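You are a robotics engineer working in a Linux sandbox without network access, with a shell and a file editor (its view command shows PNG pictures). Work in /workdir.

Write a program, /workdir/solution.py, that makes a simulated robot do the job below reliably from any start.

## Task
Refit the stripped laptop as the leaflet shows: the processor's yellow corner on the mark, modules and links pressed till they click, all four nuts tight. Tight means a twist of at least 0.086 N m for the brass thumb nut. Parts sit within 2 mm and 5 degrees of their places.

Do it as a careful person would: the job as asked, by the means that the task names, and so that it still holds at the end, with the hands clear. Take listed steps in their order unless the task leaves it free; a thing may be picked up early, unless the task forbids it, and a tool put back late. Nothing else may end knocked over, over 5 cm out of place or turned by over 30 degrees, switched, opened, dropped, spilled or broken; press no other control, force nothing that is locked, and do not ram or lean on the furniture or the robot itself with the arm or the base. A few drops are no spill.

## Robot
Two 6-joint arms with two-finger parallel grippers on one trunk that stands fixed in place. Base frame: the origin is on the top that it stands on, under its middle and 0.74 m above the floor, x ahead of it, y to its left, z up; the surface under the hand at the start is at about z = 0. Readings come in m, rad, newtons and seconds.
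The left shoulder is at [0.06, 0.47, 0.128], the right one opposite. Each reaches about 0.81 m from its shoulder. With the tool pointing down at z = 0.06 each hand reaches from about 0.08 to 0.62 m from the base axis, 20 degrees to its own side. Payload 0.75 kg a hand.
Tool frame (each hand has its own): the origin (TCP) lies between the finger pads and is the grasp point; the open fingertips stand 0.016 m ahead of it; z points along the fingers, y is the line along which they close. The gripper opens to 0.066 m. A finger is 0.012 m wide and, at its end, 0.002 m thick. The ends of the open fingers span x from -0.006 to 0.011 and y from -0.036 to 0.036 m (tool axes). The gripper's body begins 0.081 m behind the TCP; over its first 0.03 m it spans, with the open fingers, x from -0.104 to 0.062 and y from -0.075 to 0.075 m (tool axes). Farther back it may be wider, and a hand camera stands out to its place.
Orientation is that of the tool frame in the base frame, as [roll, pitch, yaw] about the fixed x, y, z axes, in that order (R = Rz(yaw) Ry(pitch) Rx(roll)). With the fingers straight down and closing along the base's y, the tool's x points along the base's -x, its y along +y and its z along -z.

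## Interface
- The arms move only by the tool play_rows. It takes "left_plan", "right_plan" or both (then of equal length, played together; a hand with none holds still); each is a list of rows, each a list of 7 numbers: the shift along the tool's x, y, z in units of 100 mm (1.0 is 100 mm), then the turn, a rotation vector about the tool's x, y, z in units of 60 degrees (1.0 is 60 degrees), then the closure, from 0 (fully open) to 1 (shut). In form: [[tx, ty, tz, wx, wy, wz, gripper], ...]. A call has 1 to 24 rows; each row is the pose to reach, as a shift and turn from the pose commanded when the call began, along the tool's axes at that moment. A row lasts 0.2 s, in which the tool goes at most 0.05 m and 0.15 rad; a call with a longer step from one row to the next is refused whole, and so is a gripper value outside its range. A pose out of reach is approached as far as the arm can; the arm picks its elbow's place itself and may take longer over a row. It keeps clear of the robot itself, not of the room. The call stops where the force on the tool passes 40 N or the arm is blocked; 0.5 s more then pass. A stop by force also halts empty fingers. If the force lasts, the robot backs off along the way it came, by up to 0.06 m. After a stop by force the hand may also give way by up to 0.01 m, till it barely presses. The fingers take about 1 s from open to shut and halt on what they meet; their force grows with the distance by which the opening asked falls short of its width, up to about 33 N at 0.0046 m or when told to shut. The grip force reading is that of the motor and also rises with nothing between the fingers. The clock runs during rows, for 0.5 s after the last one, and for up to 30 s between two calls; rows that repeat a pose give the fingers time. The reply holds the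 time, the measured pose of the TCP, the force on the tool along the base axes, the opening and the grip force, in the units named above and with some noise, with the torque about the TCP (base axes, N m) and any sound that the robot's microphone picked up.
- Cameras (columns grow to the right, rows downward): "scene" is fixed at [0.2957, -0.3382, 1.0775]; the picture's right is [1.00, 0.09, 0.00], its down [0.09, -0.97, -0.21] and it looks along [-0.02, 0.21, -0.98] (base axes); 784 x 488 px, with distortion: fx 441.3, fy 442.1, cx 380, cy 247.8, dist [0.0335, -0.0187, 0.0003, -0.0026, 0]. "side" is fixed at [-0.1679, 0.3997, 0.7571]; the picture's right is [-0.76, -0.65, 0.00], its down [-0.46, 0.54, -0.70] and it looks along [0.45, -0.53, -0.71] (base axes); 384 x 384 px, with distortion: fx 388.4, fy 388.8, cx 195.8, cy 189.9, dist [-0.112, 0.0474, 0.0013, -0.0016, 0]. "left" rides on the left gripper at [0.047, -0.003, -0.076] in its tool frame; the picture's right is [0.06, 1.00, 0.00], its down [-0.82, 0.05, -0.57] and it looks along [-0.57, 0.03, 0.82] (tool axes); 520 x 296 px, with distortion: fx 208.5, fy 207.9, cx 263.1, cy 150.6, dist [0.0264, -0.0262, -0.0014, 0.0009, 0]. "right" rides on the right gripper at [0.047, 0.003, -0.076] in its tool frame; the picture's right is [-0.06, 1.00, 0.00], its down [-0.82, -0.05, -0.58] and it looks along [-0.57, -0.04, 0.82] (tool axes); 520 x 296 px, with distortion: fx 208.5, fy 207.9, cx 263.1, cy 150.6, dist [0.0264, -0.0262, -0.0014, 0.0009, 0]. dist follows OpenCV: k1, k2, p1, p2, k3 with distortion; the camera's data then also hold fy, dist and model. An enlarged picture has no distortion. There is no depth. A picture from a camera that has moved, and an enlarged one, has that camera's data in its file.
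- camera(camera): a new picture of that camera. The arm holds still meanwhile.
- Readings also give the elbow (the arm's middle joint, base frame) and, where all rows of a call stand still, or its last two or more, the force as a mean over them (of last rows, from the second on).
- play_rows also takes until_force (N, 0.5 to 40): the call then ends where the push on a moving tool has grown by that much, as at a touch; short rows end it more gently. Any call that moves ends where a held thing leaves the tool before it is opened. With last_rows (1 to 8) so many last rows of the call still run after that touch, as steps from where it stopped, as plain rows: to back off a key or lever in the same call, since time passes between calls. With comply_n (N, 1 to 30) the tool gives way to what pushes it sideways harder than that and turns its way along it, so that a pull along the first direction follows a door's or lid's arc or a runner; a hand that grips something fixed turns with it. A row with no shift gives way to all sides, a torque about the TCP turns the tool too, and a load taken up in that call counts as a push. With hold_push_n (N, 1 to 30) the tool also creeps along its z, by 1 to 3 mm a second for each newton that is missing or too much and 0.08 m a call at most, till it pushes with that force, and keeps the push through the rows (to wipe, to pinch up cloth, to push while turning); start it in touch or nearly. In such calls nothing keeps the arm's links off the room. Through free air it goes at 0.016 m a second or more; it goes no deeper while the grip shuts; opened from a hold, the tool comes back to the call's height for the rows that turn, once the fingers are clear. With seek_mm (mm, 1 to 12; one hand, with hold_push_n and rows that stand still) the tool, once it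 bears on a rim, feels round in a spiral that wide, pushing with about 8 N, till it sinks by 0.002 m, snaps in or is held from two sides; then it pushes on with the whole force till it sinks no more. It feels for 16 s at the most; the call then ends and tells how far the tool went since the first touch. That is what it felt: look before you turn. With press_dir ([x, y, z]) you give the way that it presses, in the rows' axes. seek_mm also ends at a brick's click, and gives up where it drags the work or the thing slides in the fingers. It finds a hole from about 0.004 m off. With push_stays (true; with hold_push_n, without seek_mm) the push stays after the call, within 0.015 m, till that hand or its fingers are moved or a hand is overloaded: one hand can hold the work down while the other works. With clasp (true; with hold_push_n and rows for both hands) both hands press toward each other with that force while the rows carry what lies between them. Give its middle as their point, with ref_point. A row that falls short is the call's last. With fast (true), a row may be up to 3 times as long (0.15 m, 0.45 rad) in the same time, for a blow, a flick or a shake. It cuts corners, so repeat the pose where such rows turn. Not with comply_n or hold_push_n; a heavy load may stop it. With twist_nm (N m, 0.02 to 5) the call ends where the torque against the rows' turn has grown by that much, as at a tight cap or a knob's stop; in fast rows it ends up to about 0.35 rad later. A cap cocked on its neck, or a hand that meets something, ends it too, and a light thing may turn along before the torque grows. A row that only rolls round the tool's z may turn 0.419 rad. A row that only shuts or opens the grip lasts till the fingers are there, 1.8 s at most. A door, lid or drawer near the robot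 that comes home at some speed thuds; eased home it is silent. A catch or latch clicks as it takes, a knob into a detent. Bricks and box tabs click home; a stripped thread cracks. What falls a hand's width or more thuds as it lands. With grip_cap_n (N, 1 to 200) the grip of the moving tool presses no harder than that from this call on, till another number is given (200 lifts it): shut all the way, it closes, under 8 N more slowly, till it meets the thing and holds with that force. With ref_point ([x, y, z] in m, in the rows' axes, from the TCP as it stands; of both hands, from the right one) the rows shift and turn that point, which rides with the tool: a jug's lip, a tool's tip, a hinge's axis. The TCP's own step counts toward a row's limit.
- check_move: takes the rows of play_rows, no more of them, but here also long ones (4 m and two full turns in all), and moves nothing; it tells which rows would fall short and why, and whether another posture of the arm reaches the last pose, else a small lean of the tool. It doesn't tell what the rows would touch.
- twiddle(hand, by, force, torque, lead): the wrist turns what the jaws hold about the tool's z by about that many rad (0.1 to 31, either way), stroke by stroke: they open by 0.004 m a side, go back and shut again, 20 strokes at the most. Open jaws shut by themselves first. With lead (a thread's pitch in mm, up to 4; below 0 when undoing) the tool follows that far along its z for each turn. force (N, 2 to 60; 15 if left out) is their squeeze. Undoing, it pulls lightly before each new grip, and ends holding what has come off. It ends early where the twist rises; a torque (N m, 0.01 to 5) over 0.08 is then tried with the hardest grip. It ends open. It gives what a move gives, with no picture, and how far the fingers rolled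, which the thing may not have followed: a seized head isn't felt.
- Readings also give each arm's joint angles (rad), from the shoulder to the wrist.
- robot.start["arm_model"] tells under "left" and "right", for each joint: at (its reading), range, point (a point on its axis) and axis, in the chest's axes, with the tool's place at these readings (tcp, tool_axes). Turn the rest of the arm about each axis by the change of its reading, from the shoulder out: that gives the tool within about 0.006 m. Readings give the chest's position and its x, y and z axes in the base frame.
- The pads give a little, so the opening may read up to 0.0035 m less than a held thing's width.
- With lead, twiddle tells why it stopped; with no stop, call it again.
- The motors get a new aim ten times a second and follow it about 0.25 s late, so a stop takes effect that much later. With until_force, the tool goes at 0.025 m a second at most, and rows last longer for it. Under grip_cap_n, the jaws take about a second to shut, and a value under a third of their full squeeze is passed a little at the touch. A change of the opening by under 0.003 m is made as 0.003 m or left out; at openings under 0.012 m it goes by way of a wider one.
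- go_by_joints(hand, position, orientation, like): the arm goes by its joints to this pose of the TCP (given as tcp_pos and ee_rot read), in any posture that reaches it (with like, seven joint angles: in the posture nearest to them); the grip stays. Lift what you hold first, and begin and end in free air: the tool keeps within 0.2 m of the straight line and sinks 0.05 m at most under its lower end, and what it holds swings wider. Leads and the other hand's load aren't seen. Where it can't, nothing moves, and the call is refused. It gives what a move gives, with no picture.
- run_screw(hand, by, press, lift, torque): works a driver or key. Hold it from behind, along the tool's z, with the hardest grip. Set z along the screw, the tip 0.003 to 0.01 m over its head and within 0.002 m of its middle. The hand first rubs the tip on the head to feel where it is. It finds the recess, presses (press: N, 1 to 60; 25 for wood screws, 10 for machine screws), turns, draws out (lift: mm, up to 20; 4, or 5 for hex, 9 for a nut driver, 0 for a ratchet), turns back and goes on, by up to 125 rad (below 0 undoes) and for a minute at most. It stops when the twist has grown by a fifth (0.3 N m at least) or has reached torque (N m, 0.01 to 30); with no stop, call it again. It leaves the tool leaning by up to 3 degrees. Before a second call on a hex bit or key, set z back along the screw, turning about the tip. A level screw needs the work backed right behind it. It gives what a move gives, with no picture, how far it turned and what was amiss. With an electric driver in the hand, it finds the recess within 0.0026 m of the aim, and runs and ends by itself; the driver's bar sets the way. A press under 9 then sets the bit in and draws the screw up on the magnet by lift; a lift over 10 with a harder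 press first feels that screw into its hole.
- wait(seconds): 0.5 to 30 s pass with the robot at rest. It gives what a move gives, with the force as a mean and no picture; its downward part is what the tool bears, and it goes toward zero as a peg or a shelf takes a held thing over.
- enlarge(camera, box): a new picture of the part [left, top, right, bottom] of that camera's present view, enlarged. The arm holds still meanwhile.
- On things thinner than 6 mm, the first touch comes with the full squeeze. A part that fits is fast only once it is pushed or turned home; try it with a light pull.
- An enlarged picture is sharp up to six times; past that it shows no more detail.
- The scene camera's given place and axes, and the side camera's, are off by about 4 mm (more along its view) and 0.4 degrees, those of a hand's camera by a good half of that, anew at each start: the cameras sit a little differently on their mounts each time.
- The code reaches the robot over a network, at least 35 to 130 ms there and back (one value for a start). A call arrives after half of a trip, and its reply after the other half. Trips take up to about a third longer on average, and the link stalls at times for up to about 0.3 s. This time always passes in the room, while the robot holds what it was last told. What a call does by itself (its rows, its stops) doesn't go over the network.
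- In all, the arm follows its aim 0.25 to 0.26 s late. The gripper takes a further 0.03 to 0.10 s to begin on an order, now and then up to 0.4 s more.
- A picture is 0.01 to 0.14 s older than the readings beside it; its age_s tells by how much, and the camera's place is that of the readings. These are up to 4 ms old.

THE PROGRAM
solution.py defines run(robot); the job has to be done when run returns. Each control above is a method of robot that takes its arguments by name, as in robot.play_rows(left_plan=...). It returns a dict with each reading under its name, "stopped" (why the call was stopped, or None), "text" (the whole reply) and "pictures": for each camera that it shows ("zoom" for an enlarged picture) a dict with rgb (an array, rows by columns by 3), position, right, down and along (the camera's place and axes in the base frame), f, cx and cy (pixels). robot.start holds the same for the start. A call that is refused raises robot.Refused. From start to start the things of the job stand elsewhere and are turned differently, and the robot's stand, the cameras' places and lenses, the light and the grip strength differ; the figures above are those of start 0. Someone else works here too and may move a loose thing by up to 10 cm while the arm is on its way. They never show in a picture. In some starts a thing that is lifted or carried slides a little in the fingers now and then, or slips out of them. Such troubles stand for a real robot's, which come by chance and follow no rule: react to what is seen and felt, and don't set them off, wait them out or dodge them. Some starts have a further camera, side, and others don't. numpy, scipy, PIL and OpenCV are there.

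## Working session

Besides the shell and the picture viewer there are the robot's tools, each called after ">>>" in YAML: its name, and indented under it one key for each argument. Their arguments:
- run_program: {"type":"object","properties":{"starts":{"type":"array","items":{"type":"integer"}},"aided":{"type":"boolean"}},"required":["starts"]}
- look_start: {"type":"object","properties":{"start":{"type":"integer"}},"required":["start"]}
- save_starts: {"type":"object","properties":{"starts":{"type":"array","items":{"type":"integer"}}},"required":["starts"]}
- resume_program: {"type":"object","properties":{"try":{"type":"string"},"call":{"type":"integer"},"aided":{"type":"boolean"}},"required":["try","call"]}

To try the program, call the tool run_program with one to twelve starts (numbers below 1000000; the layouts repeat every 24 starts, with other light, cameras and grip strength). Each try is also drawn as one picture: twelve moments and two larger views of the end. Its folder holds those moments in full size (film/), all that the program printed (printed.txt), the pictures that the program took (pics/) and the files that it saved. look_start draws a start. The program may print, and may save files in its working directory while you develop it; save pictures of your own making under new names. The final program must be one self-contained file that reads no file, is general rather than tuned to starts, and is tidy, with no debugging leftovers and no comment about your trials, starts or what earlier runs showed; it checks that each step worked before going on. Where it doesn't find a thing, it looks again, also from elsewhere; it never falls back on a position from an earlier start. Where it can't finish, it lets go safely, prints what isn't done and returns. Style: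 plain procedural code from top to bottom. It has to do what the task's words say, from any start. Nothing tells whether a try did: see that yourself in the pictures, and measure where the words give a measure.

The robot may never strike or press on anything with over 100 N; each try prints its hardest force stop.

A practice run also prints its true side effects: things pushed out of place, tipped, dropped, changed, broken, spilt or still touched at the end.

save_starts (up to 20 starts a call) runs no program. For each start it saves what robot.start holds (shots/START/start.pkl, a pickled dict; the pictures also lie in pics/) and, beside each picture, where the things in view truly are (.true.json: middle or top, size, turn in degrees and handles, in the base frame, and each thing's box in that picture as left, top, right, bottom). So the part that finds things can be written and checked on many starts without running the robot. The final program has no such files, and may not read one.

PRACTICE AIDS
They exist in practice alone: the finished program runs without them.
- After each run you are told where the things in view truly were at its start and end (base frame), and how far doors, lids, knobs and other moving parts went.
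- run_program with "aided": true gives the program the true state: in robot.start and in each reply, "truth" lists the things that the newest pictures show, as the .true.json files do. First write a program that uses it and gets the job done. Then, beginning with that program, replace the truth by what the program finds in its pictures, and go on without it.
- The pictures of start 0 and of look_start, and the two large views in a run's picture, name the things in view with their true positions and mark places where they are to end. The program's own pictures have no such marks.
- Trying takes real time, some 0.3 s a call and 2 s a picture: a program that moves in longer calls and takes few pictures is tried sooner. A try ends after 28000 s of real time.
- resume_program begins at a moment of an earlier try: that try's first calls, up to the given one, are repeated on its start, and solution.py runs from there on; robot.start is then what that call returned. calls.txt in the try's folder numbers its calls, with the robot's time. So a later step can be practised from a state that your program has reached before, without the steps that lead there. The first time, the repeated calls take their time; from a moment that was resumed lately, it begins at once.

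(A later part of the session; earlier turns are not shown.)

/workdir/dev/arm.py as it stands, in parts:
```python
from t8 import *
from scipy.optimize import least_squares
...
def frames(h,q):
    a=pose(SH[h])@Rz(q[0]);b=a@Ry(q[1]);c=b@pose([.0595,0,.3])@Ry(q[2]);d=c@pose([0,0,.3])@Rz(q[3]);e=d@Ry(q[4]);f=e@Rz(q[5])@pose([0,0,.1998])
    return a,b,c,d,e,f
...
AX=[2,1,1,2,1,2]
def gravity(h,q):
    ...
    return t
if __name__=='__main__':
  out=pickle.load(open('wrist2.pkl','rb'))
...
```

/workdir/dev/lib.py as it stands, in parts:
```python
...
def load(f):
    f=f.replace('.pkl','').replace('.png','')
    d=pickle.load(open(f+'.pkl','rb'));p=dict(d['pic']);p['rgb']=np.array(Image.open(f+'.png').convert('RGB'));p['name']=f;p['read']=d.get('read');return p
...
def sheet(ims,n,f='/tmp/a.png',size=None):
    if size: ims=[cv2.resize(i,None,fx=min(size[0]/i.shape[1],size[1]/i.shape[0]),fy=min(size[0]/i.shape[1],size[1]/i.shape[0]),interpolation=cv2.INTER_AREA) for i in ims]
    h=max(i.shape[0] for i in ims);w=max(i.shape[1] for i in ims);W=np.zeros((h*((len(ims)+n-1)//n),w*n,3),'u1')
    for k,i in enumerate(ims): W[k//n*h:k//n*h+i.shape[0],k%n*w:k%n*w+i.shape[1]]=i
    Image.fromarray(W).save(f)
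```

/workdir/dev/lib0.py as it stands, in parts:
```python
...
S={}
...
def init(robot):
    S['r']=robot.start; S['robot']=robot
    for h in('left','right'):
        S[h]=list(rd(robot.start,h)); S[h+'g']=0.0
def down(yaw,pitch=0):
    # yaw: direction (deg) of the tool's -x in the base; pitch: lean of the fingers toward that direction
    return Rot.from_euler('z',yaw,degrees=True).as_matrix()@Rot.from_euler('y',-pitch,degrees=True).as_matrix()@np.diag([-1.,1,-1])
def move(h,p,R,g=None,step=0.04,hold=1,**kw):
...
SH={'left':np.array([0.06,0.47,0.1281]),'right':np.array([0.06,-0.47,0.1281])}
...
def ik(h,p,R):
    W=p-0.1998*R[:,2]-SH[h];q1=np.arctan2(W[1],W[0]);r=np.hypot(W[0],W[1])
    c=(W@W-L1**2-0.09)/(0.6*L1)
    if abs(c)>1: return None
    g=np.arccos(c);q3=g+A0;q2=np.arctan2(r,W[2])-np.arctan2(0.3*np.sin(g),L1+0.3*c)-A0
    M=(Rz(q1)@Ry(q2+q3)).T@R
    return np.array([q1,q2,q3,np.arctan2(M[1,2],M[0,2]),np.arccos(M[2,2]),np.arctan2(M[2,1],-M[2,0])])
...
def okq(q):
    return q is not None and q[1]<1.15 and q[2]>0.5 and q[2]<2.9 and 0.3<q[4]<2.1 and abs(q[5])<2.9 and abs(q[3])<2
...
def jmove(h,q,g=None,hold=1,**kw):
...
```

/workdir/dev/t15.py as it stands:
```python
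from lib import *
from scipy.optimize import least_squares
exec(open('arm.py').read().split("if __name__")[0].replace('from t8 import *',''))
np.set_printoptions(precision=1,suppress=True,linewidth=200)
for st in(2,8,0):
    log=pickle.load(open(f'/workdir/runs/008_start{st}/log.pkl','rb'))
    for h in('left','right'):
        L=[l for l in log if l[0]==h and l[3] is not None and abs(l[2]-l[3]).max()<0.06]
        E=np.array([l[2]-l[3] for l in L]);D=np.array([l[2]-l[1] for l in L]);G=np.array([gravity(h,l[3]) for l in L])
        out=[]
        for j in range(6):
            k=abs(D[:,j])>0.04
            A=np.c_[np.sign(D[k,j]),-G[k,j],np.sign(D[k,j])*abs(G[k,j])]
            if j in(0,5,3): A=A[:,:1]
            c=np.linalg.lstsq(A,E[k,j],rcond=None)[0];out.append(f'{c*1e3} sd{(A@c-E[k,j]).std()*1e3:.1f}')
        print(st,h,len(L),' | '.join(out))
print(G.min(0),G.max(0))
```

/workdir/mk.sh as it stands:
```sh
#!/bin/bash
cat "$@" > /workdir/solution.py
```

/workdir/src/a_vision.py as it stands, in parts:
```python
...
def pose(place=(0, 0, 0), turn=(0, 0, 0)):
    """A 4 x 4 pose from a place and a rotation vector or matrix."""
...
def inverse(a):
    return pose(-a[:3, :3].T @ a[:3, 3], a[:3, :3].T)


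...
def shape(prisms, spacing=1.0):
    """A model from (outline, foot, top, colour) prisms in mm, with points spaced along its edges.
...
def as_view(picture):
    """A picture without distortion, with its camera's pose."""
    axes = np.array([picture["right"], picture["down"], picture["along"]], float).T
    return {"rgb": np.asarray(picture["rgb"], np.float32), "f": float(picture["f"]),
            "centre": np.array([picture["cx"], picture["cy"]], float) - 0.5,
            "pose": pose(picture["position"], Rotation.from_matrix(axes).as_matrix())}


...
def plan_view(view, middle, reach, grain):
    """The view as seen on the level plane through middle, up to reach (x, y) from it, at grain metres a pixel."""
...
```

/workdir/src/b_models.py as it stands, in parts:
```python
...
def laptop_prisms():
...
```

```bash
cd /workdir && cat > dev/e6.py <<'EOF'
def run(robot):
    init(robot);rng=np.random.default_rng(1);out=[]
    for h,s in(('right',-1),('left',1)): jmove(h,ik(h,np.array([0.25,0.5*s,0.25]),down(0)))
    S['log']=[]
    for h,s in(('right',-1),('left',1)):
        n=0
        while n<45:
            r=rng.uniform(.2,.58);az=-s*rng.uniform(15,68)
            p=SH[h]*[1,1,0]+[r*np.cos(np.radians(az)),r*np.sin(np.radians(az)),rng.uniform(.08,.16)]
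            if p[0]>0.45: continue
            q=ik(h,p,down(az+rng.uniform(-100,100),rng.uniform(-20,20)))
            if not okq(q): continue
            jmove(h,q);n+=1
        jmove(h,ik(h,np.array([0.25,0.5*s,0.25]),down(0)))
    h='right'
    def rec(tag,r):
        out.append((tag,{k:v for k,v in r.items() if k not in('pictures','truth')}));S['r']=r
        print(tag,round(r['time'],1),np.round(np.array(r[h+'_tcp_pos'])*1e3,1),np.round(np.degrees(r[h+'_ee_rot']),1),r[h+'_force'],r['stopped'],[(k,r[k]) for k in r if k not in robot.start])
    R=down(60);p=np.array([0.235,-0.07,0.07])
    jmove(h,ik(h,p,R),1.0,hold=5)
    for z in np.r_[np.arange(50,5,-5),np.arange(10,55,5)]:
        rec(f'z{z}',move(h,[p[0],p[1],z/1e3],R,hold=2))
    rec('u',robot.play_rows(right_plan=[[0,0,.03*k,0,0,0,1] for k in range(1,15)],until_force=4))
    rec('h',robot.play_rows(right_plan=[[0,0,0,0,0,0,1]]*10,hold_push_n=20))
    rec('w',robot.wait(seconds=1))
    rec('h',robot.play_rows(right_plan=[[0,0,0,0,0,0,1]]*10,hold_push_n=30))
    rec('w',robot.wait(seconds=1))
    rec('up',robot.play_rows(right_plan=[[0,0,-.3,0,0,0,1]]*3))
    pickle.dump(out,open('out.pkl','wb'))
EOF
./mk.sh dev/lib0.py dev/e6.py
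```

```text
(no output)
```

>>> run_program:
  starts: [14,1]
  aided: true

```text
start 14: the program ran to its end; ended at 318 s after 121 calls; force stops 1, the hardest at 46 N; side effects: none; picture: runs/015_start14/film.png
truly, at the start (base frame, m): blower fan middle [0.352, 0.205, 0.014], turned -77.0 degrees; blue marked speaker middle [0.22, 0.239, 0.014], turned -63.0 degrees; blower fan middle [0.398, -0.259, 0.014], turned 100.0 degrees; red marked speaker middle [0.236, -0.256, 0.014], turned 9.0 degrees; processor middle [0.381, -0.356, 0.017], turned -90.0 degrees; copper heat sink middle [0.464, -0.041, 0.017], turned -90.0 degrees; purple port board middle [0.306, -0.355, 0.02], turned -90.0 degrees; flat battery middle [0.474, 0.259, 0.015], turned -90.0 degrees; memory module middle [0.393, 0.289, 0.018], turned -90.0 degrees; solid state drive middle [0.473, -0.281, 0.019], turned -90.0 degrees; memory module middle [0.331, 0.289, 0.018], turned -90.0 degrees; solid state drive middle [0.473, -0.396, 0.019], turned -90.0 degrees; radio card middle [0.269, 0.289, 0.018], turned -90.0 degrees; yellow link middle [0.54, -0.415, 0.004], turned 18.0 degrees; red link middle [0.239, -0.453, 0.012], turned -34.0 degrees; brass thumb nut middle [0.159, 0.063, 0.005], turned -5.0 degrees
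truly, at the end (base frame, m): blower fan middle [0.352, 0.206, 0.014], turned -77.0 degrees; blue marked speaker middle [0.22, 0.239, 0.014], turned -63.0 degrees; blower fan middle [0.398, -0.259, 0.014], turned 100.0 degrees; red marked speaker middle [0.236, -0.256, 0.014], turned 9.0 degrees; processor middle [0.381, -0.356, 0.017], turned -90.0 degrees; copper heat sink middle [0.464, -0.041, 0.017], turned -90.0 degrees; purple port board middle [0.306, -0.355, 0.02], turned -90.0 degrees; flat battery middle [0.474, 0.259, 0.015], turned -90.0 degrees; memory module middle [0.393, 0.289, 0.018], turned -90.0 degrees; solid state drive middle [0.473, -0.281, 0.019], turned -90.0 degrees; memory module middle [0.331, 0.289, 0.018], turned -90.0 degrees; solid state drive middle [0.473, -0.396, 0.019], turned -90.0 degrees; radio card middle [0.269, 0.289, 0.018], turned -90.0 degrees; yellow link middle [0.54, -0.415, 0.004], turned 18.0 degrees; brass thumb nut middle [0.159, 0.063, 0.005], turned -5.0 degrees; brass thumb nut middle [0.187, 0.297, 0.013], turned -64.0 degrees
e', [-0.14, -0.36, 0.18]), ('right_mean force', [0.13, 0.28, -3.07]), ("right joints allow a turn about the tool's z of", [2.793, -3.142]), ('stops so far', '1, the hardest at 46 N')]
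z45 303.7 [236.6 -74.1  54.5] [-179.1   -0.9 -120. ] [0.0, -0.2, -3.5] None [('left_mean force', [-0.6, 0.01, 0.04]), ('right_mean force', [0.5, 0.5, -3.14]), ("right joints allow a turn about the tool's z of", [2.793, -3.142]), ('stops so far', '1, the hardest at 46 N')]
z50 305.0 [236.3 -74.3  59.6] [-179.1   -0.9 -120. ] [0.1, 0.6, -3.7] None [('left_mean force', [-0.61, 0.05, -0.22]), ('right_mean force', [0.0, -0.1, -2.84]), ("right joints allow a turn about the tool's z of", [2.793, -3.142]), ('stops so far', '1, the hardest at 46 N')]
u 308.8 [238.8 -68.6  34.8] [-179.4    1.  -119.9] [-1.0, 0.2, 1.5] stopped in row 14 (right hand): the force on the tool changed by as much as was asked; the commanded pose now lies on the row's line, as far along as the tool got [("right joints allow a turn about the tool's z of", [2.793, -3.142]), ('stops so far', '1, the hardest at 46 N'), ('stopped in row 14 (right hand)', "the force on the tool changed by as much as was asked; the commanded pose now lies on the row's line, as far along as the tool got")]
h 311.4 [238.7 -68.5  34.7] [-179.4    1.3 -119.9] [-3.0, -7.3, 19.9] None [('left_mean force', [-0.47, 0.02, -0.02]), ('right_mean force', [-2.85, -6.44, 18.53]), ("right joints allow a turn about the tool's z of", [2.793, -3.142]), ('stops so far', '1, the hardest at 46 N')]
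w 313.0 [238.7 -68.5  34.7] [-179.4    1.3 -119.9] [-3.8, -7.1, 20.8] None [('left_mean force', [-0.12, -0.08, -0.08]), ('right_mean force', [-3.05, -6.94, 19.79]), ('stops so far', '1, the hardest at 46 N')]
h 315.6 [238.8 -68.4  34.6] [-179.4    1.5 -119.9] [-5.4, -11.8, 30.4] None [('left_mean force', [-0.15, 0.21, -0.16]), ('right_mean force', [-5.23, -11.92, 30.74]), ("right joints allow a turn about the tool's z of", [2.793, -3.142]), ('stops so far', '1, the hardest at 46 N')]
w 317.2 [238.8 -68.3  34.6] [-179.4    1.5 -119.9] [-5.1, -12.1, 30.5] None [('left_mean force', [0.22, 0.13, 0.14]), ('right_mean force', [-5.61, -12.54, 31.31]), ('stops so far', '1, the hardest at 46 N')]
up 318.4 [236.2 -74.4  36.6] [-179.2   -0.6 -119.9] [-0.4, -0.8, -2.8] None [('left_mean force', [0.01, 0.28, 0.12]), ('right_mean force', [-0.52, -1.05, -2.46]), ("right joints allow a turn about the tool's z of", [2.793, -3.142]), ('stops so far', '1, the hardest at 46 N')]

start 1: the program ran to its end; ended at 314 s after 121 calls; force stops 1, the hardest at 48 N; side effects: none; picture: runs/015_start1/film.png
truly, at the start (base frame, m): blower fan middle [0.394, 0.191, 0.014], turned -90.0 degrees; blue marked speaker middle [0.191, 0.225, 0.014], turned -165.0 degrees; blower fan middle [0.396, -0.469, 0.014], turned -78.0 degrees; red marked speaker middle [0.228, -0.259, 0.014], turned 44.0 degrees; processor middle [0.381, -0.356, 0.017], turned -90.0 degrees; copper heat sink middle [0.464, -0.041, 0.017], turned -90.0 degrees; purple port board middle [0.306, -0.355, 0.02], turned -90.0 degrees; flat battery middle [0.474, 0.259, 0.015], turned -90.0 degrees; memory module middle [0.393, 0.289, 0.018], turned -90.0 degrees; solid state drive middle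 [0.473, -0.281, 0.019], turned -90.0 degrees; memory module middle [0.331, 0.289, 0.018], turned -90.0 degrees; solid state drive middle [0.473, -0.396, 0.019], turned -90.0 degrees; radio card middle [0.269, 0.289, 0.018], turned -90.0 degrees; yellow link middle [0.227, -0.416, 0.012], turned 119.0 degrees; red link middle [0.331, -0.448, 0.012], turned -146.0 degrees; brass thumb nut middle [0.082, 0.247, 0.005], turned -156.0 degrees
truly, at the end (base frame, m): blower fan middle [0.394, 0.191, 0.014], turned -90.0 degrees; blue marked speaker middle [0.191, 0.225, 0.014], turned -165.0 degrees; blower fan middle [0.396, -0.468, 0.014], turned -78.0 degrees; red marked speaker middle [0.228, -0.259, 0.014], turned 44.0 degrees; processor middle [0.381, -0.356, 0.017], turned -90.0 degrees; copper heat sink middle [0.464, -0.041, 0.017], turned -90.0 degrees; purple port board middle [0.306, -0.355, 0.02], turned -90.0 degrees; flat battery middle [0.474, 0.259, 0.015], turned -90.0 degrees; memory module middle [0.393, 0.289, 0.018], turned -90.0 degrees; solid state drive middle [0.473, -0.281, 0.019], turned -90.0 degrees; memory module middle [0.331, 0.289, 0.018], turned -90.0 degrees; solid state drive middle [0.473, -0.396, 0.019], turned -90.0 degrees; radio card middle [0.269, 0.289, 0.018], turned -90.0 degrees; yellow link middle [0.227, -0.416, 0.012], turned 119.0 degrees; red link middle [0.331, -0.448, 0.012], turned -146.0 degrees; brass thumb nut middle [0.082, 0.247, 0.005], turned -156.0 degrees
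9.8    0.4 -119.6] [-0.1, 0.0, -2.9] None [('left_mean force', [0.3, 0.13, 0.35]), ('right_mean force', [0.21, 0.47, -2.97]), ("right joints allow a turn about the tool's z of", [2.967, -3.142]), ('stops so far', '1, the hardest at 48 N')]
z40 299.1 [233.1 -71.1  55.1] [-179.8    0.5 -119.6] [0.3, 0.9, -2.7] None [('left_mean force', [0.27, 0.22, 0.35]), ('right_mean force', [0.36, 0.52, -3.14]), ("right joints allow a turn about the tool's z of", [2.967, -3.142]), ('stops so far', '1, the hardest at 48 N')]
z45 300.2 [233.3 -71.4  60.1] [-179.8    0.4 -119.6] [-0.3, -0.4, -3.3] None [('left_mean force', [0.59, 0.42, 0.7]), ('right_mean force', [0.03, 0.26, -3.0]), ("right joints allow a turn about the tool's z of", [2.967, -3.142]), ('stops so far', '1, the hardest at 48 N')]
z50 301.4 [233.1 -71.8  64.9] [-179.8    0.3 -119.6] [-0.9, -0.2, -2.1] None [('left_mean force', [0.37, 0.13, 0.66]), ('right_mean force', [-0.01, 0.35, -3.14]), ("right joints allow a turn about the tool's z of", [2.967, -3.142]), ('stops so far', '1, the hardest at 48 N')]
u 304.8 [235.  -65.4  38.5] [-180.     2.3 -119.5] [-0.3, 0.9, 2.3] None [("right joints allow a turn about the tool's z of", [2.967, -3.142]), ('stops so far', '1, the hardest at 48 N')]
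h 307.3 [235.1 -65.   35.4] [ 179.9    2.7 -119.5] [-5.1, -7.9, 21.3] None [('left_mean force', [0.36, 0.22, 0.23]), ('right_mean force', [-3.3, -7.1, 19.16]), ("right joints allow a turn about the tool's z of", [2.967, -3.142]), ('stops so far', '1, the hardest at 48 N')]
w 308.9 [235.2 -64.9  35.4] [ 179.9    2.7 -119.5] [-4.6, -8.4, 21.7] None [('left_mean force', [0.37, 0.28, 0.32]), ('right_mean force', [-3.85, -7.94, 21.08]), ('stops so far', '1, the hardest at 48 N')]
h 311.4 [235.1 -64.7  35.4] [ 179.9    2.9 -119.5] [-6.5, -12.7, 30.3] None [('left_mean force', [-0.45, 0.15, -0.46]), ('right_mean force', [-5.51, -12.64, 30.12]), ("right joints allow a turn about the tool's z of", [2.967, -3.142]), ('stops so far', '1, the hardest at 48 N')]
w 313.0 [235.2 -64.6  35.4] [ 179.9    2.9 -119.5] [-5.2, -11.7, 30.2] None [('left_mean force', [-0.52, 0.12, -0.41]), ('right_mean force', [-5.55, -12.68, 29.96]), ('stops so far', '1, the hardest at 48 N')]
up 314.2 [233.8 -69.1  38.3] [-179.9    1.  -119.6] [0.5, -0.8, -2.8] None [('left_mean force', [-0.79, 0.34, -0.7]), ('right_mean force', [-1.01, -2.29, -1.57]), ("right joints allow a turn about the tool's z of", [2.967, -3.142]), ('stops so far', '1, the hardest at 48 N')]
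```

```bash
cd /workdir; cut -c1-100 runs/015_start14/printed.txt | head -24;  cut -c1-100 runs/015_start1/printed.txt | head -14; grep -o "stopped in[^']*" runs/015_start14/printed.txt | head -3; cd dev; sed -i "s#for st in(2,8,0)#for st in(14,1)#; s#008_start#015_start#" t15.py; python t15.py
```

```text
z50 284.4 [237.  -70.4  51.5] [-179.2   -0.1 -119.9] [0.1, 0.9, 1.8] None [('left_mean force', [0.91
z45 285.6 [237.6 -71.   46.5] [-179.3   -0.1 -120. ] [0.1, 0.7, 1.1] None [('left_mean force', [0.53
z40 286.8 [237.4 -71.3  41.2] [-179.3   -0.2 -120. ] [-0.3, -0.1, 3.0] None [('left_mean force', [0.
z35 288.0 [237.9 -70.9  35.4] [-179.3   -0.2 -120. ] [0.0, 2.3, 2.5] None [('left_mean force', [0.23
z30 289.2 [237.7 -70.8  34.5] [-179.3   -0.1 -120. ] [-1.8, -1.3, 15.2] None [('left_mean force', [0
z25 290.4 [237.7 -70.9  34.5] [-179.3    0.2 -120. ] [-4.2, -7.0, 21.3] None [('left_mean force', [0
z20 291.7 [237.7 -70.9  34.5] [-179.3    0.4 -120. ] [-5.6, -9.9, 31.3] None [('left_mean force', [0
right off stopped in row 3 (right hand): the force on the tool passed its limit at 46 N (the reading
z15 292.7 [239.  -71.5  34.6] [-179.3    0.5 -120.1] [0.1, -2.5, -0.9] stopped in row 3 (right hand)
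right off None [ 3.9 -0.7 24.7]
z10 293.9 [238.9 -70.7  34.7] [-179.3    0.7 -120. ] [-0.3, -1.9, 5.7] None [('left_mean force', [-0
right off None [ 3.9 -0.7 24.7]
z10 295.1 [238.9 -70.7  34.7] [-179.3    0.7 -120. ] [-0.6, -2.3, 5.3] None [('left_mean force', [-0
right off None [ 3.9 -0.7 19.7]
z15 296.4 [238.9 -70.7  34.7] [-179.3    0.7 -120. ] [0.3, 1.3, 1.3] None [('left_mean force', [-0.0
z20 297.6 [237.8 -73.3  34.8] [-179.2   -0.1 -120.1] [0.2, 0.4, -2.2] None [('left_mean force', [-0.
z25 298.8 [236.8 -75.6  35.6] [-179.1   -0.9 -120.1] [0.3, -0.7, -3.5] None [('left_mean force', [-0
z30 300.1 [237.  -75.1  39.9] [-179.1   -0.8 -120.1] [0.5, 0.1, -3.2] None [('left_mean force', [-0.
z35 301.3 [237.2 -74.5  44.1] [-179.1   -0.9 -120.1] [0.4, -0.3, -2.7] None [('left_mean force', [-0
z40 302.5 [237.3 -74.8  49.8] [-179.1   -0.9 -120.1] [-0.4, -0.1, -3.2] None [('left_mean force', [-
z45 303.7 [236.6 -74.1  54.5] [-179.1   -0.9 -120. ] [0.0, -0.2, -3.5] None [('left_mean force', [-0
z50 305.0 [236.3 -74.3  59.6] [-179.1   -0.9 -120. ] [0.1, 0.6, -3.7] None [('left_mean force', [-0.
u 308.8 [238.8 -68.6  34.8] [-179.4    1.  -119.9] [-1.0, 0.2, 1.5] stopped in row 14 (right hand): 
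h 311.4 [238.7 -68.5  34.7] [-179.4    1.3 -119.9] [-3.0, -7.3, 19.9] None [('left_mean force', [-0.
z50 281.5 [235.2 -69.7  54.2] [-180.     1.1 -119.6] [0.2, 1.0, 1.9] None [('left_mean force', [0.82
z45 282.7 [235.6 -68.8  48.7] [-179.9    1.  -119.6] [0.2, 1.2, 1.8] None [('left_mean force', [1.0,
z40 283.9 [235.7 -68.5  45.3] [ 180.     1.  -119.6] [-0.3, 0.2, 2.4] None [('left_mean force', [1.0
z35 285.3 [235.2 -69.1  39.7] [-179.9    1.  -119.7] [-0.5, 0.4, 1.7] None [('left_mean force', [1.2
z30 286.4 [235.6 -68.6  35.3] [ 180.     1.1 -119.6] [0.8, 0.9, 1.3] None [('left_mean force', [1.04
z25 287.6 [235.5 -68.6  35.2] [ 180.     1.1 -119.6] [-3.0, -5.7, 16.1] None [('left_mean force', [0
z20 288.8 [235.5 -68.5  35.2] [ 180.     1.3 -119.6] [-3.4, -7.5, 22.9] None [('left_mean force', [1
right off None [ 0.4  1.5 20.1]
z15 289.9 [235.4 -68.5  35.1] [ 180.     1.6 -119.6] [-4.5, -11.8, 30.6] None [('left_mean force', [
right off stopped in row 2 (right hand): the force on the tool passed its limit at 48 N (the reading
z10 290.9 [232.7 -66.6  35.3] [ 179.9    1.8 -119.4] [-0.4, -0.4, -0.2] stopped in row 2 (right hand
right off None [-0.9  2.6 25.3]
z10 292.1 [234.1 -67.4  35.3] [-180.     1.8 -119.5] [-1.0, -0.3, 0.0] None [('left_mean force', [0.
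right off None [-1.6  0.2 20.4]
stopped in row 3 (right hand): the force on the tool passed its limit at 46 N (the readings are from after the stop); the commanded pose is now the measured one [ 4.  -1.5 19.6]
stopped in row 3 (right hand): the force on the tool passed its limit at 46 N (the readings are from after the stop); the commanded pose is now the measured one [(
stopped in row 3 (right hand)
14 left 46 [0.8] sd3.5 | [6.1 1.5 0.6] sd5.9 | [21.5 -0.2 -5.1] sd9.2 | [2.4] sd4.2 | [  2.8 -16.3   1.1] sd6.6 | [3.5] sd4.8
14 right 47 [1.] sd2.9 | [6.  1.6 0.5] sd4.9 | [1.8 0.3 1.6] sd9.0 | [2.5] sd4.2 | [  1.9 -20.   20.7] sd6.0 | [4.7] sd5.9
1 left 46 [1.9] sd5.2 | [3.9 1.4 1.2] sd4.8 | [-25.8  -0.8   9.9] sd8.1 | [2.7] sd4.3 | [  3.9 -18.4  -4.7] sd6.4 | [3.3] sd5.3
1 right 47 [0.5] sd5.2 | [ 1.7 -0.3  1.5] sd6.3 | [ 8.   1.7 -0.2] sd8.9 | [1.3] sd6.8 | [ 1.7 20.6 -8.9] sd6.5 | [2.8] sd7.4
[ 0.   1.1  2.8 -0.2 -0.3 -0. ] [0.  8.2 3.5 0.2 0.1 0. ]
```

```bash
cd /workdir/dev && cat plot.py && cat > t16.py <<'EOF'
from lib import *
exec(open('arm.py').read().split("if __name__")[0].replace('from t8 import *',''))
np.set_printoptions(precision=1,suppress=True,linewidth=200)
def jac(h,q):
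    F=frames(h,q);p=F[-1][:3,3]
    return np.array([np.r_[np.cross(f[:3,AX[j]],p-f[:3,3]),f[:3,AX[j]]] for j,f in enumerate(F)]).T
for st in(14,1):
    log=pickle.load(open(f'/workdir/runs/015_start{st}/log.pkl','rb'))
    for h in('left','right'):
        L=[l for l in log if l[0]==h and l[3] is not None][:45]
        E=np.array([l[2]-l[3] for l in L]);D=np.array([l[2]-l[1] for l in L]);G=np.array([gravity(h,l[3]) for l in L])
        T=np.array([jac(h,l[3]).T@np.r_[l[4][h+'_force'],l[4][h+'_moment']] for l in L])
        if st==14 and h=='left':
            for e,d,g,t in list(zip(E,D,G,T))[:30]: print(e*1e3,d,g[1:3],t*10)
        print(st,h,[(round(np.linalg.lstsq(np.c_[-T[:,j],G[:,j],np.ones(45)],E[:,j],rcond=None)[0][0]*1e3,1),round(np.corrcoef(T[:,j],E[:,j])[0,1],2)) for j in range(6)])
o=pickle.load(open('/workdir/runs/010_start14/out.pkl','rb'))
for x in o[:75:2]: print(x[0],(x[3]-x[4])*1e3,(jac('left',x[4]).T@np.r_[x[5],x[6]]))
EOF
python t16.py
```

```text
import numpy as np,cv2
def plot(series,W=500,H=300,title='',equal=False):
    im=np.full((H,W,3),255,'u1');X=np.concatenate([s[0] for s in series]);Y=np.concatenate([s[1] for s in series])
    x0,x1,y0,y1=X.min(),X.max(),Y.min(),Y.max();x1+=1e-9;y1+=1e-9
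    f=lambda x,y:(int(45+(x-x0)/(x1-x0)*(W-55)),int(H-20-(y-y0)/(y1-y0)*(H-40)))
    for t in np.linspace(0,1,6):
        y=y0+t*(y1-y0);cv2.line(im,f(x0,y),f(x1,y),(225,225,225));cv2.putText(im,f'{y:.1f}',(0,f(x0,y)[1]),0,.35,(0,0,0))
        x=x0+t*(x1-x0);cv2.line(im,f(x,y0),f(x,y1),(225,225,225));cv2.putText(im,f'{x:.1f}',(f(x,y0)[0]-12,H-5),0,.35,(0,0,0))
    C=[(0,0,220),(220,0,0),(0,150,0),(0,140,220),(160,0,160),(0,0,0)]
    for k,s in enumerate(series):
        P=[f(a,b) for a,b in zip(s[0],s[1])]
        if len(s)<3: cv2.polylines(im,[np.array(P)],False,C[k%6],1,cv2.LINE_AA)
        for p in P: cv2.circle(im,p,2,C[k%6],-1)
    cv2.putText(im,title,(50,12),0,.45,(0,0,0));return im
def sheet(ims,n,f='/tmp/a.png'):
    while len(ims)%n: ims.append(ims[0]*0)
    cv2.imwrite(f,np.vstack([np.hstack(ims[i:i+n]) for i in range(0,len(ims),n)]))
[ 0.7  4.1 -7.   2.4 -1.9  2.9] [-0.9  0.8 -0.4  0.2 -0.1  0.4] [5.2 3.1] [ 1.2  3.  15.6 -1.8 10.1 -0.2]
[ -3.6 -27.9  43.7  -5.4 -26.2  -3.7] [-0.2  0.7 -1.1 -0.1  0.1  0.7] [8.6 3.3] [-1.3 14.4 20.4 -0.2 18.   0.1]
[  1.  -15.8  11.9 -13.2  -9.4   4.9] [ 0.1 -0.9  1.5 -0.4 -0.6  0.5] [4.1 3.1] [  1.1  -2.  -15.8  -1.5  -8.1   0.2]
[  0.6   5.8 -14.    3.3   5.8 -10.3] [ 0.6  0.3 -0.5  0.2  0.4 -2.1] [5.7 3. ] [-0.9  6.1 15.7  0.1  6.6  0.1]
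[  6.9   0.9 -12.7  -5.1  -0.1   4.3] [-0.7  0.2 -0.3  0.2 -0.2 -0.3] [6.9 3.4] [-1.5  4.7 17.7 -1.7 13.2  0.4]
[ -3.3  -9.3   6.2   8.1  -5.2 -15.7] [ 0.7 -0.6  1.1  0.  -0.3 -1.1] [2.9 3. ] [-2.8  2.1 -6.6 -1.8 -4.5 -0.2]
[  1.7 -10.2   9.1   0.5   1.2   3.8] [-0.1 -0.2  0.1 -0.1  0.   1.6] [1.9 3. ] [  0.   -1.5 -15.3   0.3  -9.2   0.1]
[ 1.4  4.  -0.4 -4.4 -7.4  1.9] [-0.2  0.5 -0.7 -0.   0.2 -1.4] [5.1 3.3] [-0.2  1.8 13.4  0.8  7.6  0.2]
[ -1.1 -16.4   8.9  -8.2 -10.6   7.9] [-0.1 -0.1  0.2 -0.1 -0.4  2.1] [4.8 3.2] [ -0.4   2.1 -10.8   0.   -6.7   0.5]
[-1.5  1.3 -3.9 -1.6 -4.5  2. ] [-0.1  0.3 -0.4  0.4  0.4  0.9] [6.3 3.2] [ 3.1  2.1 12.4 -0.7  7.3 -0.1]
[ -2.6  -6.1   2.2 -15.9  -1.1  -2.1] [-0.4 -0.4  0.6 -0.1  0.1 -1.1] [3.6 2.6] [ -0.    0.6 -14.8   1.8 -11.5   0.2]
[ 5.5 -7.4  4.3 -1.7 -1.5 -0.9] [ 0.9 -0.3  0.1 -0.3 -0.  -1.2] [2.4 3.1] [-2.4 -0.1 -8.5 -2.1 -4.   0.1]
[ 1.6  4.7 -9.  -7.6 -2.9 10.7] [-0.5  0.2 -0.2 -0.1 -0.1  2.4] [3.4 3.2] [ 0.8  1.7 10.6  1.7  6.8 -0.1]
[  0.2 -10.6   8.8   2.   -4.4  -9.7] [ 0.4 -0.1  0.1  0.2 -0.  -1.6] [3.  3.1] [ -0.3  -1.2 -11.6  -1.   -6.6  -0.3]
[ 2.   0.6 -2.3 -5.4 -9.1  3.9] [ 0.1  0.3 -0.4 -0.2 -0.1  1.1] [4.7 3.3] [ 2.   2.9 13.3  2.9  7.8 -0.1]
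[ 1.2  3.4 -8.3 -1.6  2.3  2.4] [-0.2  0.2 -0.1  0.3  0.2 -0.9] [5.5 3. ] [ 1.   3.8 14.7  0.   7.3  0.1]
[-0.5  2.4 -8.5 -3.6  0.3 -4.5] [-0.1  0.2 -0.2 -0.3  0.1 -1. ] [6.4 3.1] [-0.2  2.2  8.1  1.5  5.3 -0.3]
[  0.1 -14.5  23.4  -1.7 -17.3   1.5] [-0.4  0.4 -0.9  0.1  0.6  0.4] [8.1 3.1] [-0.9 13.2 20.6  0.3 17.4  0.2]
[  7.9 -19.6  12.2  -1.6 -11.4   5.8] [ 0.3 -0.8  1.3  0.1 -0.8  1. ] [4.4 3.2] [ -0.8  -1.3 -15.8  -0.9  -9.1   0. ]
[ 4.6 -8.4  5.7 -1.4  2.5  1.5] [ 0.  -0.   0.1  0.1  0.3 -0.3] [3.8 2.9] [  0.2  -2.1 -13.5  -0.3  -8.6  -0.4]
[ -0.1  -1.4  -4.   -8.2 -13.9   7.3] [-0.2  0.6 -1.  -0.2 -0.2  0.4] [7.5 3.5] [-2.   8.4 20.5  1.1 15.4  0.2]
[  4.8  10.6 -21.7  -8.5  12.4   1.3] [-0.3  0.1  0.   0.2  0.2 -0.5] [7.5 3.3] [ 1.  -1.3  6.2 -0.1  5.7  0. ]
[ -3.1 -22.6  10.2   0.1  -8.1  -3.9] [ 0.7 -0.4  0.6 -0.  -0.4  0. ] [5.7 3.1] [  2.1  -2.4 -18.8   0.7 -11.   -0.6]
[ -2.6 -15.4   0.8 -10.5   3.    0.4] [-0.6 -0.3  0.4 -0.2 -0.1  0.8] [3.9 3.1] [  0.1   0.8 -11.2  -0.6  -6.8   0. ]
[  3.5   8.7 -12.4   1.8   4.5  -5.5] [ 0.4  0.2 -0.2  0.5  0.2 -2.7] [5.  3.1] [ 5.5 -0.7 10.1  0.5  6.2 -0.1]
[ 2.8  2.1 -7.8 -2.   0.1 -1.6] [ 0.1  0.2 -0.5 -0.2  0.2  2.8] [6.3 3.3] [ 0.8  6.7 21.5 -0.7 12.3 -0.1]
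[  2.3 -16.3   4.5  -4.3  -3.3  -8.3] [ 0.  -0.1  0.3 -0.3 -0.2 -2.4] [5.5 3.2] [  0.8  -0.5 -16.   -0.5 -10.    0.5]
[  2.6 -12.5   7.6 -10.5   1.9   9. ] [-0.5 -0.3  0.3 -0.   0.1  0.4] [3.4 3.1] [  3.8  -0.6 -11.7   0.4  -8.2  -0.1]
[ -1.8  11.  -14.6   1.7  -0.5   2.1] [ 0.4  0.6 -0.7  0.2  0.1  0.3] [6.6 3.2] [-1.8  5.6 17.4 -0.6 10.1 -0.2]
[ -1.1 -17.9   5.    3.4  -3.    0.4] [ 0.1 -0.1  0.2  0.1  0.   0.6] [6. 3.] [  1.7   4.4 -10.   -0.1 -10.9  -0.3]
14 left [(np.float64(3.5), np.float64(-0.18)), (np.float64(-0.7), np.float64(0.1)), (np.float64(3.6), np.float64(-0.43)), (np.float64(11.6), np.float64(-0.35)), (np.float64(0.8), np.float64(-0.14)), (np.float64(-39.3), np.float64(0.15))]
14 right [(np.float64(3.3), np.float64(-0.22)), (np.float64(1.3), np.float64(0.1)), (np.float64(4.2), np.float64(-0.55)), (np.float64(3.8), np.float64(-0.12)), (np.float64(-0.4), np.float64(0.06)), (np.float64(-3.6), np.float64(0.01))]
1 left [(np.float64(4.8), np.float64(-0.27)), (np.float64(-10.6), np.float64(0.3)), (np.float64(3.7), np.float64(-0.55)), (np.float64(6.0), np.float64(-0.21)), (np.float64(-0.7), np.float64(0.08)), (np.float64(-12.6), np.float64(0.07))]
1 right [(np.float64(0.0), np.float64(-0.0)), (np.float64(-5.9), np.float64(0.35)), (np.float64(4.8), np.float64(-0.63)), (np.float64(10.4), np.float64(-0.18)), (np.float64(0.5), np.float64(-0.07)), (np.float64(5.2), np.float64(0.01))]
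move [ 10.    0.   12.9  -7.1 -14.3  17.6] [ 0.2 -0.6 -0.6  0.  -0.  -0. ]
wait [  9.6  -1.7  10.8  -7.2 -11.4  17.3] [ 0.2 -0.2  0.2  0.   0.3 -0. ]
wait [ 10.1  -4.   10.6  -8.5 -11.8  16.1] [-0.4 -0.4  0.  -0.2  0.2 -0. ]
step [ 7.7 -8.4  8.8 -9.  -4.9 13.1] [ 0.4 -0.2 -0.9  0.2 -0.5  0. ]
step [  0.9 -13.5   7.5  -9.1  -8.    6.5] [ 0.3  0.  -1.1  0.2 -0.8  0. ]
step [ -3.  -20.5   4.5  -9.5  -3.5   0.9] [-0.1 -0.2 -1.8  0.  -1.2  0. ]
step [ -4.  -25.3   6.4  -7.9  -5.2  -2.6] [-0.1 -0.3 -1.8  0.  -1.1  0. ]
step [ -3.  -26.8   8.4  -8.1  -5.9  -0.5] [-0.1  0.1 -1.6 -0.  -1.2  0. ]
step [ -1.  -29.   12.3  -8.7 -11.   -2.3] [ 0.1  0.2 -1.4  0.1 -1.   0. ]
step [ -2.3 -23.9   7.1  -8.7  -6.    0.2] [-0.2  0.2 -1.7 -0.1 -1.2  0. ]
wait [ -1.8 -23.1   5.5  -9.6  -8.1   1.9] [ 0.2 -0.1 -1.7  0.1 -1.1  0. ]
step [  0.1 -16.9  -2.3  -3.5  -0.7   3.8] [-0.4  0.3 -0.7 -0.2 -0.8  0. ]
step [  1.6 -11.4  -5.9  -3.   -0.4   3.2] [-0.   0.5  0.3  0.   0.   0. ]
step [  1.5  -4.9 -11.2  -2.4   2.6   5. ] [-0.1  0.5  1.2 -0.1  0.6 -0. ]
step [  1.8   2.1 -12.2  -0.4   4.7   6.7] [ 0.3  0.2  1.3  0.1  0.8 -0. ]
step [  0.1   4.6 -12.8  -0.    4.2  -0.1] [-0.7  0.7  1.9 -0.4  1.  -0. ]
step [  0.5   6.7 -15.6  -1.7   7.6   4.8] [-0.4  0.7  2.  -0.2  1.1  0. ]
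step [ 0.1  0.3 -3.   0.9 -4.5 -3.6] [-0.4  0.4  1.6 -0.2  0.9 -0. ]
step [ 0.4  3.8 -8.2  1.   0.8 -1.6] [-0.2  0.4  1.6 -0.1  1.  -0. ]
step [ 0.4  3.6 -8.2 -6.4  1.5  2.4] [ 0.2  0.7  1.6 -0.   0.8 -0. ]
step [ 1.2  2.2 -6.2 -3.8 -3.7  7. ] [-0.1  0.4  1.6 -0.1  1.  -0. ]
step [ 1.5  3.4 -6.4 -3.7 -0.8  3.8] [ 0.1  0.5  1.5 -0.1  0.8 -0. ]
step [-1.8 -0.6 -1.4 -6.7 -4.8  0.5] [-0.1  0.2  1.1 -0.1  0.7  0. ]
step [-2.2 -7.2  5.  -9.1 -8.1 -2.8] [ 0.2 -0.3 -0.6  0.1 -0.2  0. ]
step [ -2.  -11.9   7.7 -10.3  -8.7  -2.9] [-0.4 -0.5 -1.2 -0.1 -0.7  0. ]
step [ -0.4 -17.4   6.6 -12.6  -5.6   1.8] [ 0.3 -0.1 -1.2  0.1 -0.8  0. ]
step [ -2.2 -22.2   4.  -11.   -3.1  -2.1] [ 0.2  0.1 -1.6  0.2 -1.2  0. ]
step [ -4.3 -26.6   9.1  -9.4 -10.6  -4.5] [-0.1 -0.1 -1.6  0.  -1.1  0. ]
step [ -0.3 -25.3   4.8 -12.2  -4.8  -3.6] [ 0.   0.1 -1.7  0.1 -1.2  0. ]
step [ -0.8 -24.    5.1 -11.9  -1.8   1.9] [ 0.  -0.3 -1.9  0.1 -1.2  0. ]
wait [ -3.3 -24.1   5.5  -7.3  -3.7  -2.1] [ 0.6  0.1 -1.4  0.3 -1.   0. ]
step [  3.6  -3.4 -11.   -6.6   1.6   5. ] [ 0.1  0.9  1.7 -0.   0.8 -0. ]
wait [ 2.6  3.7 -9.1 -4.3  0.4  6.3] [-0.1  0.8  1.8 -0.1  0.9 -0. ]
step [ -2.6 -16.1   8.7 -12.3  -6.7   1.5] [ 0.2 -0.  -1.1  0.1 -0.7  0. ]
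step [ -4.6 -27.1  10.3  -7.2  -8.2  -9.8] [-0.6 -0.1 -1.9 -0.2 -1.3  0. ]
move [-0.8 -0.1 -7.8 -4.   0.1 -1.2] [0.4 1.1 2.1 0.1 1.6 0. ]
wait [ 0.  -1.8 -4.9 -5.9 -1.  -0.3] [ 0.2  0.8  1.8  0.   1.5 -0. ]
wait [ 0.3 -5.5  2.2 -5.9 -4.4 -0. ] [0.3 0.5 1.1 0.1 0.9 0. ]
```

```bash
cd /workdir/dev
ls ../runs/008_start0 | grep sc; cat > t17.py <<'EOF'
from lib import *
for f in ['008_start0/right00','008_start0/right00w','009_start14/right_t0','009_start14/right_f0']:
    p=load('/workdir/runs/'+f);v=as_view(p);T=pose(p['read']['right_tcp_pos'],Rotation.from_euler('xyz',p['read']['right_ee_rot']).as_matrix())
    print(f,p['rgb'].shape,v['f'],v['centre'],gap(T,v['pose'])*1e3)
for f in sorted(glob.glob('/workdir/runs/008_start0/sc*.pkl'))+['/workdir/runs/014_start14/sc','/workdir/runs/014_start14/s0']:
    p=load(f);print(f,p['rgb'].shape,p['f'],p['cx'],p['cy'],p['along'])
m=shape(laptop_prisms(),2.0);ims=[]
for st,sh in((0,-.1),(2,0)):
    V=[as_view(load(f)) for f in sorted(glob.glob(f'/workdir/runs/008_start{st}/sc*.pkl'))]
    L=pose([.305,-.041+sh,0],[0,0,-np.pi/2]);F,s,_=fit(V,m,L,[.01,.01,.005,.01,.01,.01],.012);print(s,gap(L,F)*1e3)
    im=0
    for v in V:
        v['pose']=L@inverse(F)@v['pose'];pl=plan_view(v,np.array([.305,-.041+sh,.008]),(.37,.62),.001);im=np.where(pl['shown'][...,None],pl['rgb'],im)
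    im=np.ascontiguousarray(im.astype('u1'))
    for k in range(-600,601,100): cv2.line(im,(0,620+k),(12,620+k),(255,0,0));cv2.line(im,(370+k,0),(370+k,12),(255,0,0))
    ims.append(im)
sheet(ims,2)
EOF
python t17.py
```

```text
sc00.pkl
sc00.png
sc01.pkl
sc01.png
sc02.pkl
sc02.png
sc03.pkl
sc03.png
sc04.pkl
sc04.png
sc05.pkl
sc05.png
sc06.pkl
sc06.png
sc07.pkl
sc07.png
sc08.pkl
sc08.png
sc09.pkl
sc09.png
sc10.pkl
sc10.png
sc11.pkl
sc11.png
sc12.pkl
sc12.png
sc13.pkl
sc13.png
sc14.pkl
sc14.png
sc15.pkl
sc15.png
sc16.pkl
sc16.png
sc17.pkl
sc17.png
008_start0/right00 (295, 520, 3) 416.6 [260.2 299.5] [  47.79    1.99  -75.08 -470.41 -499.68 1575.48]
008_start0/right00w (296, 520, 3) 208.5 [262.6 150.1] [  47.79    1.99  -75.08 -470.47 -499.46 1575.68]
009_start14/right_t0 (295, 520, 3) 540.9 [260.1 233.8] [  46.87    3.48  -74.81 -466.6  -499.58 1575.49]
009_start14/right_f0 (295, 520, 3) 178.6 [270.2 148.6] [  46.73    3.48  -74.81 -466.6  -499.58 1575.49]
/workdir/runs/008_start0/sc00.pkl (488, 784, 3) 2403.3 575.0 -763.9 [-0.02  0.21 -0.98]
/workdir/runs/008_start0/sc01.pkl (488, 784, 3) 2554.4 544.4 -410.3 [-0.02  0.21 -0.98]
/workdir/runs/008_start0/sc02.pkl (488, 784, 3) 2703.2 510.9 -32.1 [-0.02  0.21 -0.98]
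/workdir/runs/008_start0/sc03.pkl (488, 784, 3) 2918.6 481.0 368.3 [-0.02  0.21 -0.98]
/workdir/runs/008_start0/sc04.pkl (488, 784, 3) 3092.1 444.2 794.3 [-0.02  0.21 -0.98]
/workdir/runs/008_start0/sc05.pkl (488, 784, 3) 3291.7 406.1 1251.8 [-0.02  0.21 -0.98]
/workdir/runs/008_start0/sc06.pkl (488, 784, 3) 2410.1 285.1 -794.1 [-0.02  0.21 -0.98]
/workdir/runs/008_start0/sc07.pkl (488, 784, 3) 2529.6 248.4 -430.1 [-0.02  0.21 -0.98]
/workdir/runs/008_start0/sc08.pkl (488, 784, 3) 2737.3 205.8 -63.3 [-0.02  0.21 -0.98]
/workdir/runs/008_start0/sc09.pkl (488, 784, 3) 2879.8 166.7 337.4 [-0.02  0.21 -0.98]
/workdir/runs/008_start0/sc10.pkl (488, 784, 3) 3048.6 122.2 762.5 [-0.02  0.21 -0.98]
/workdir/runs/008_start0/sc11.pkl (488, 784, 3) 3295.9 67.2 1223.7 [-0.02  0.21 -0.98]
/workdir/runs/008_start0/sc12.pkl (488, 784, 3) 2462.5 -12.1 -838.6 [-0.02  0.21 -0.98]
/workdir/runs/008_start0/sc13.pkl (488, 784, 3) 2557.0 -48.2 -463.0 [-0.02  0.21 -0.98]
/workdir/runs/008_start0/sc14.pkl (488, 784, 3) 2703.2 -98.0 -86.9 [-0.02  0.21 -0.98]
/workdir/runs/008_start0/sc15.pkl (488, 784, 3) 2876.6 -149.2 311.1 [-0.02  0.21 -0.98]
/workdir/runs/008_start0/sc16.pkl (488, 784, 3) 3048.6 -202.1 735.1 [-0.02  0.21 -0.98]
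/workdir/runs/008_start0/sc17.pkl (488, 784, 3) 3242.4 -261.2 1181.9 [-0.02  0.21 -0.98]
/workdir/runs/014_start14/sc (488, 784, 3) 523.3 377.9 248.0 [ 0.26 -0.11 -0.96]
/workdir/runs/014_start14/s0 (384, 384, 3) 673.2 210.4 348.0 [ 0.23  0.48 -0.85]
0.7646459889964757 [ 0.59 -0.41  0.74 -0.22  4.15  6.38]
0.8747024372057947 [0.79 0.54 4.08 3.17 1.12 6.29]
```

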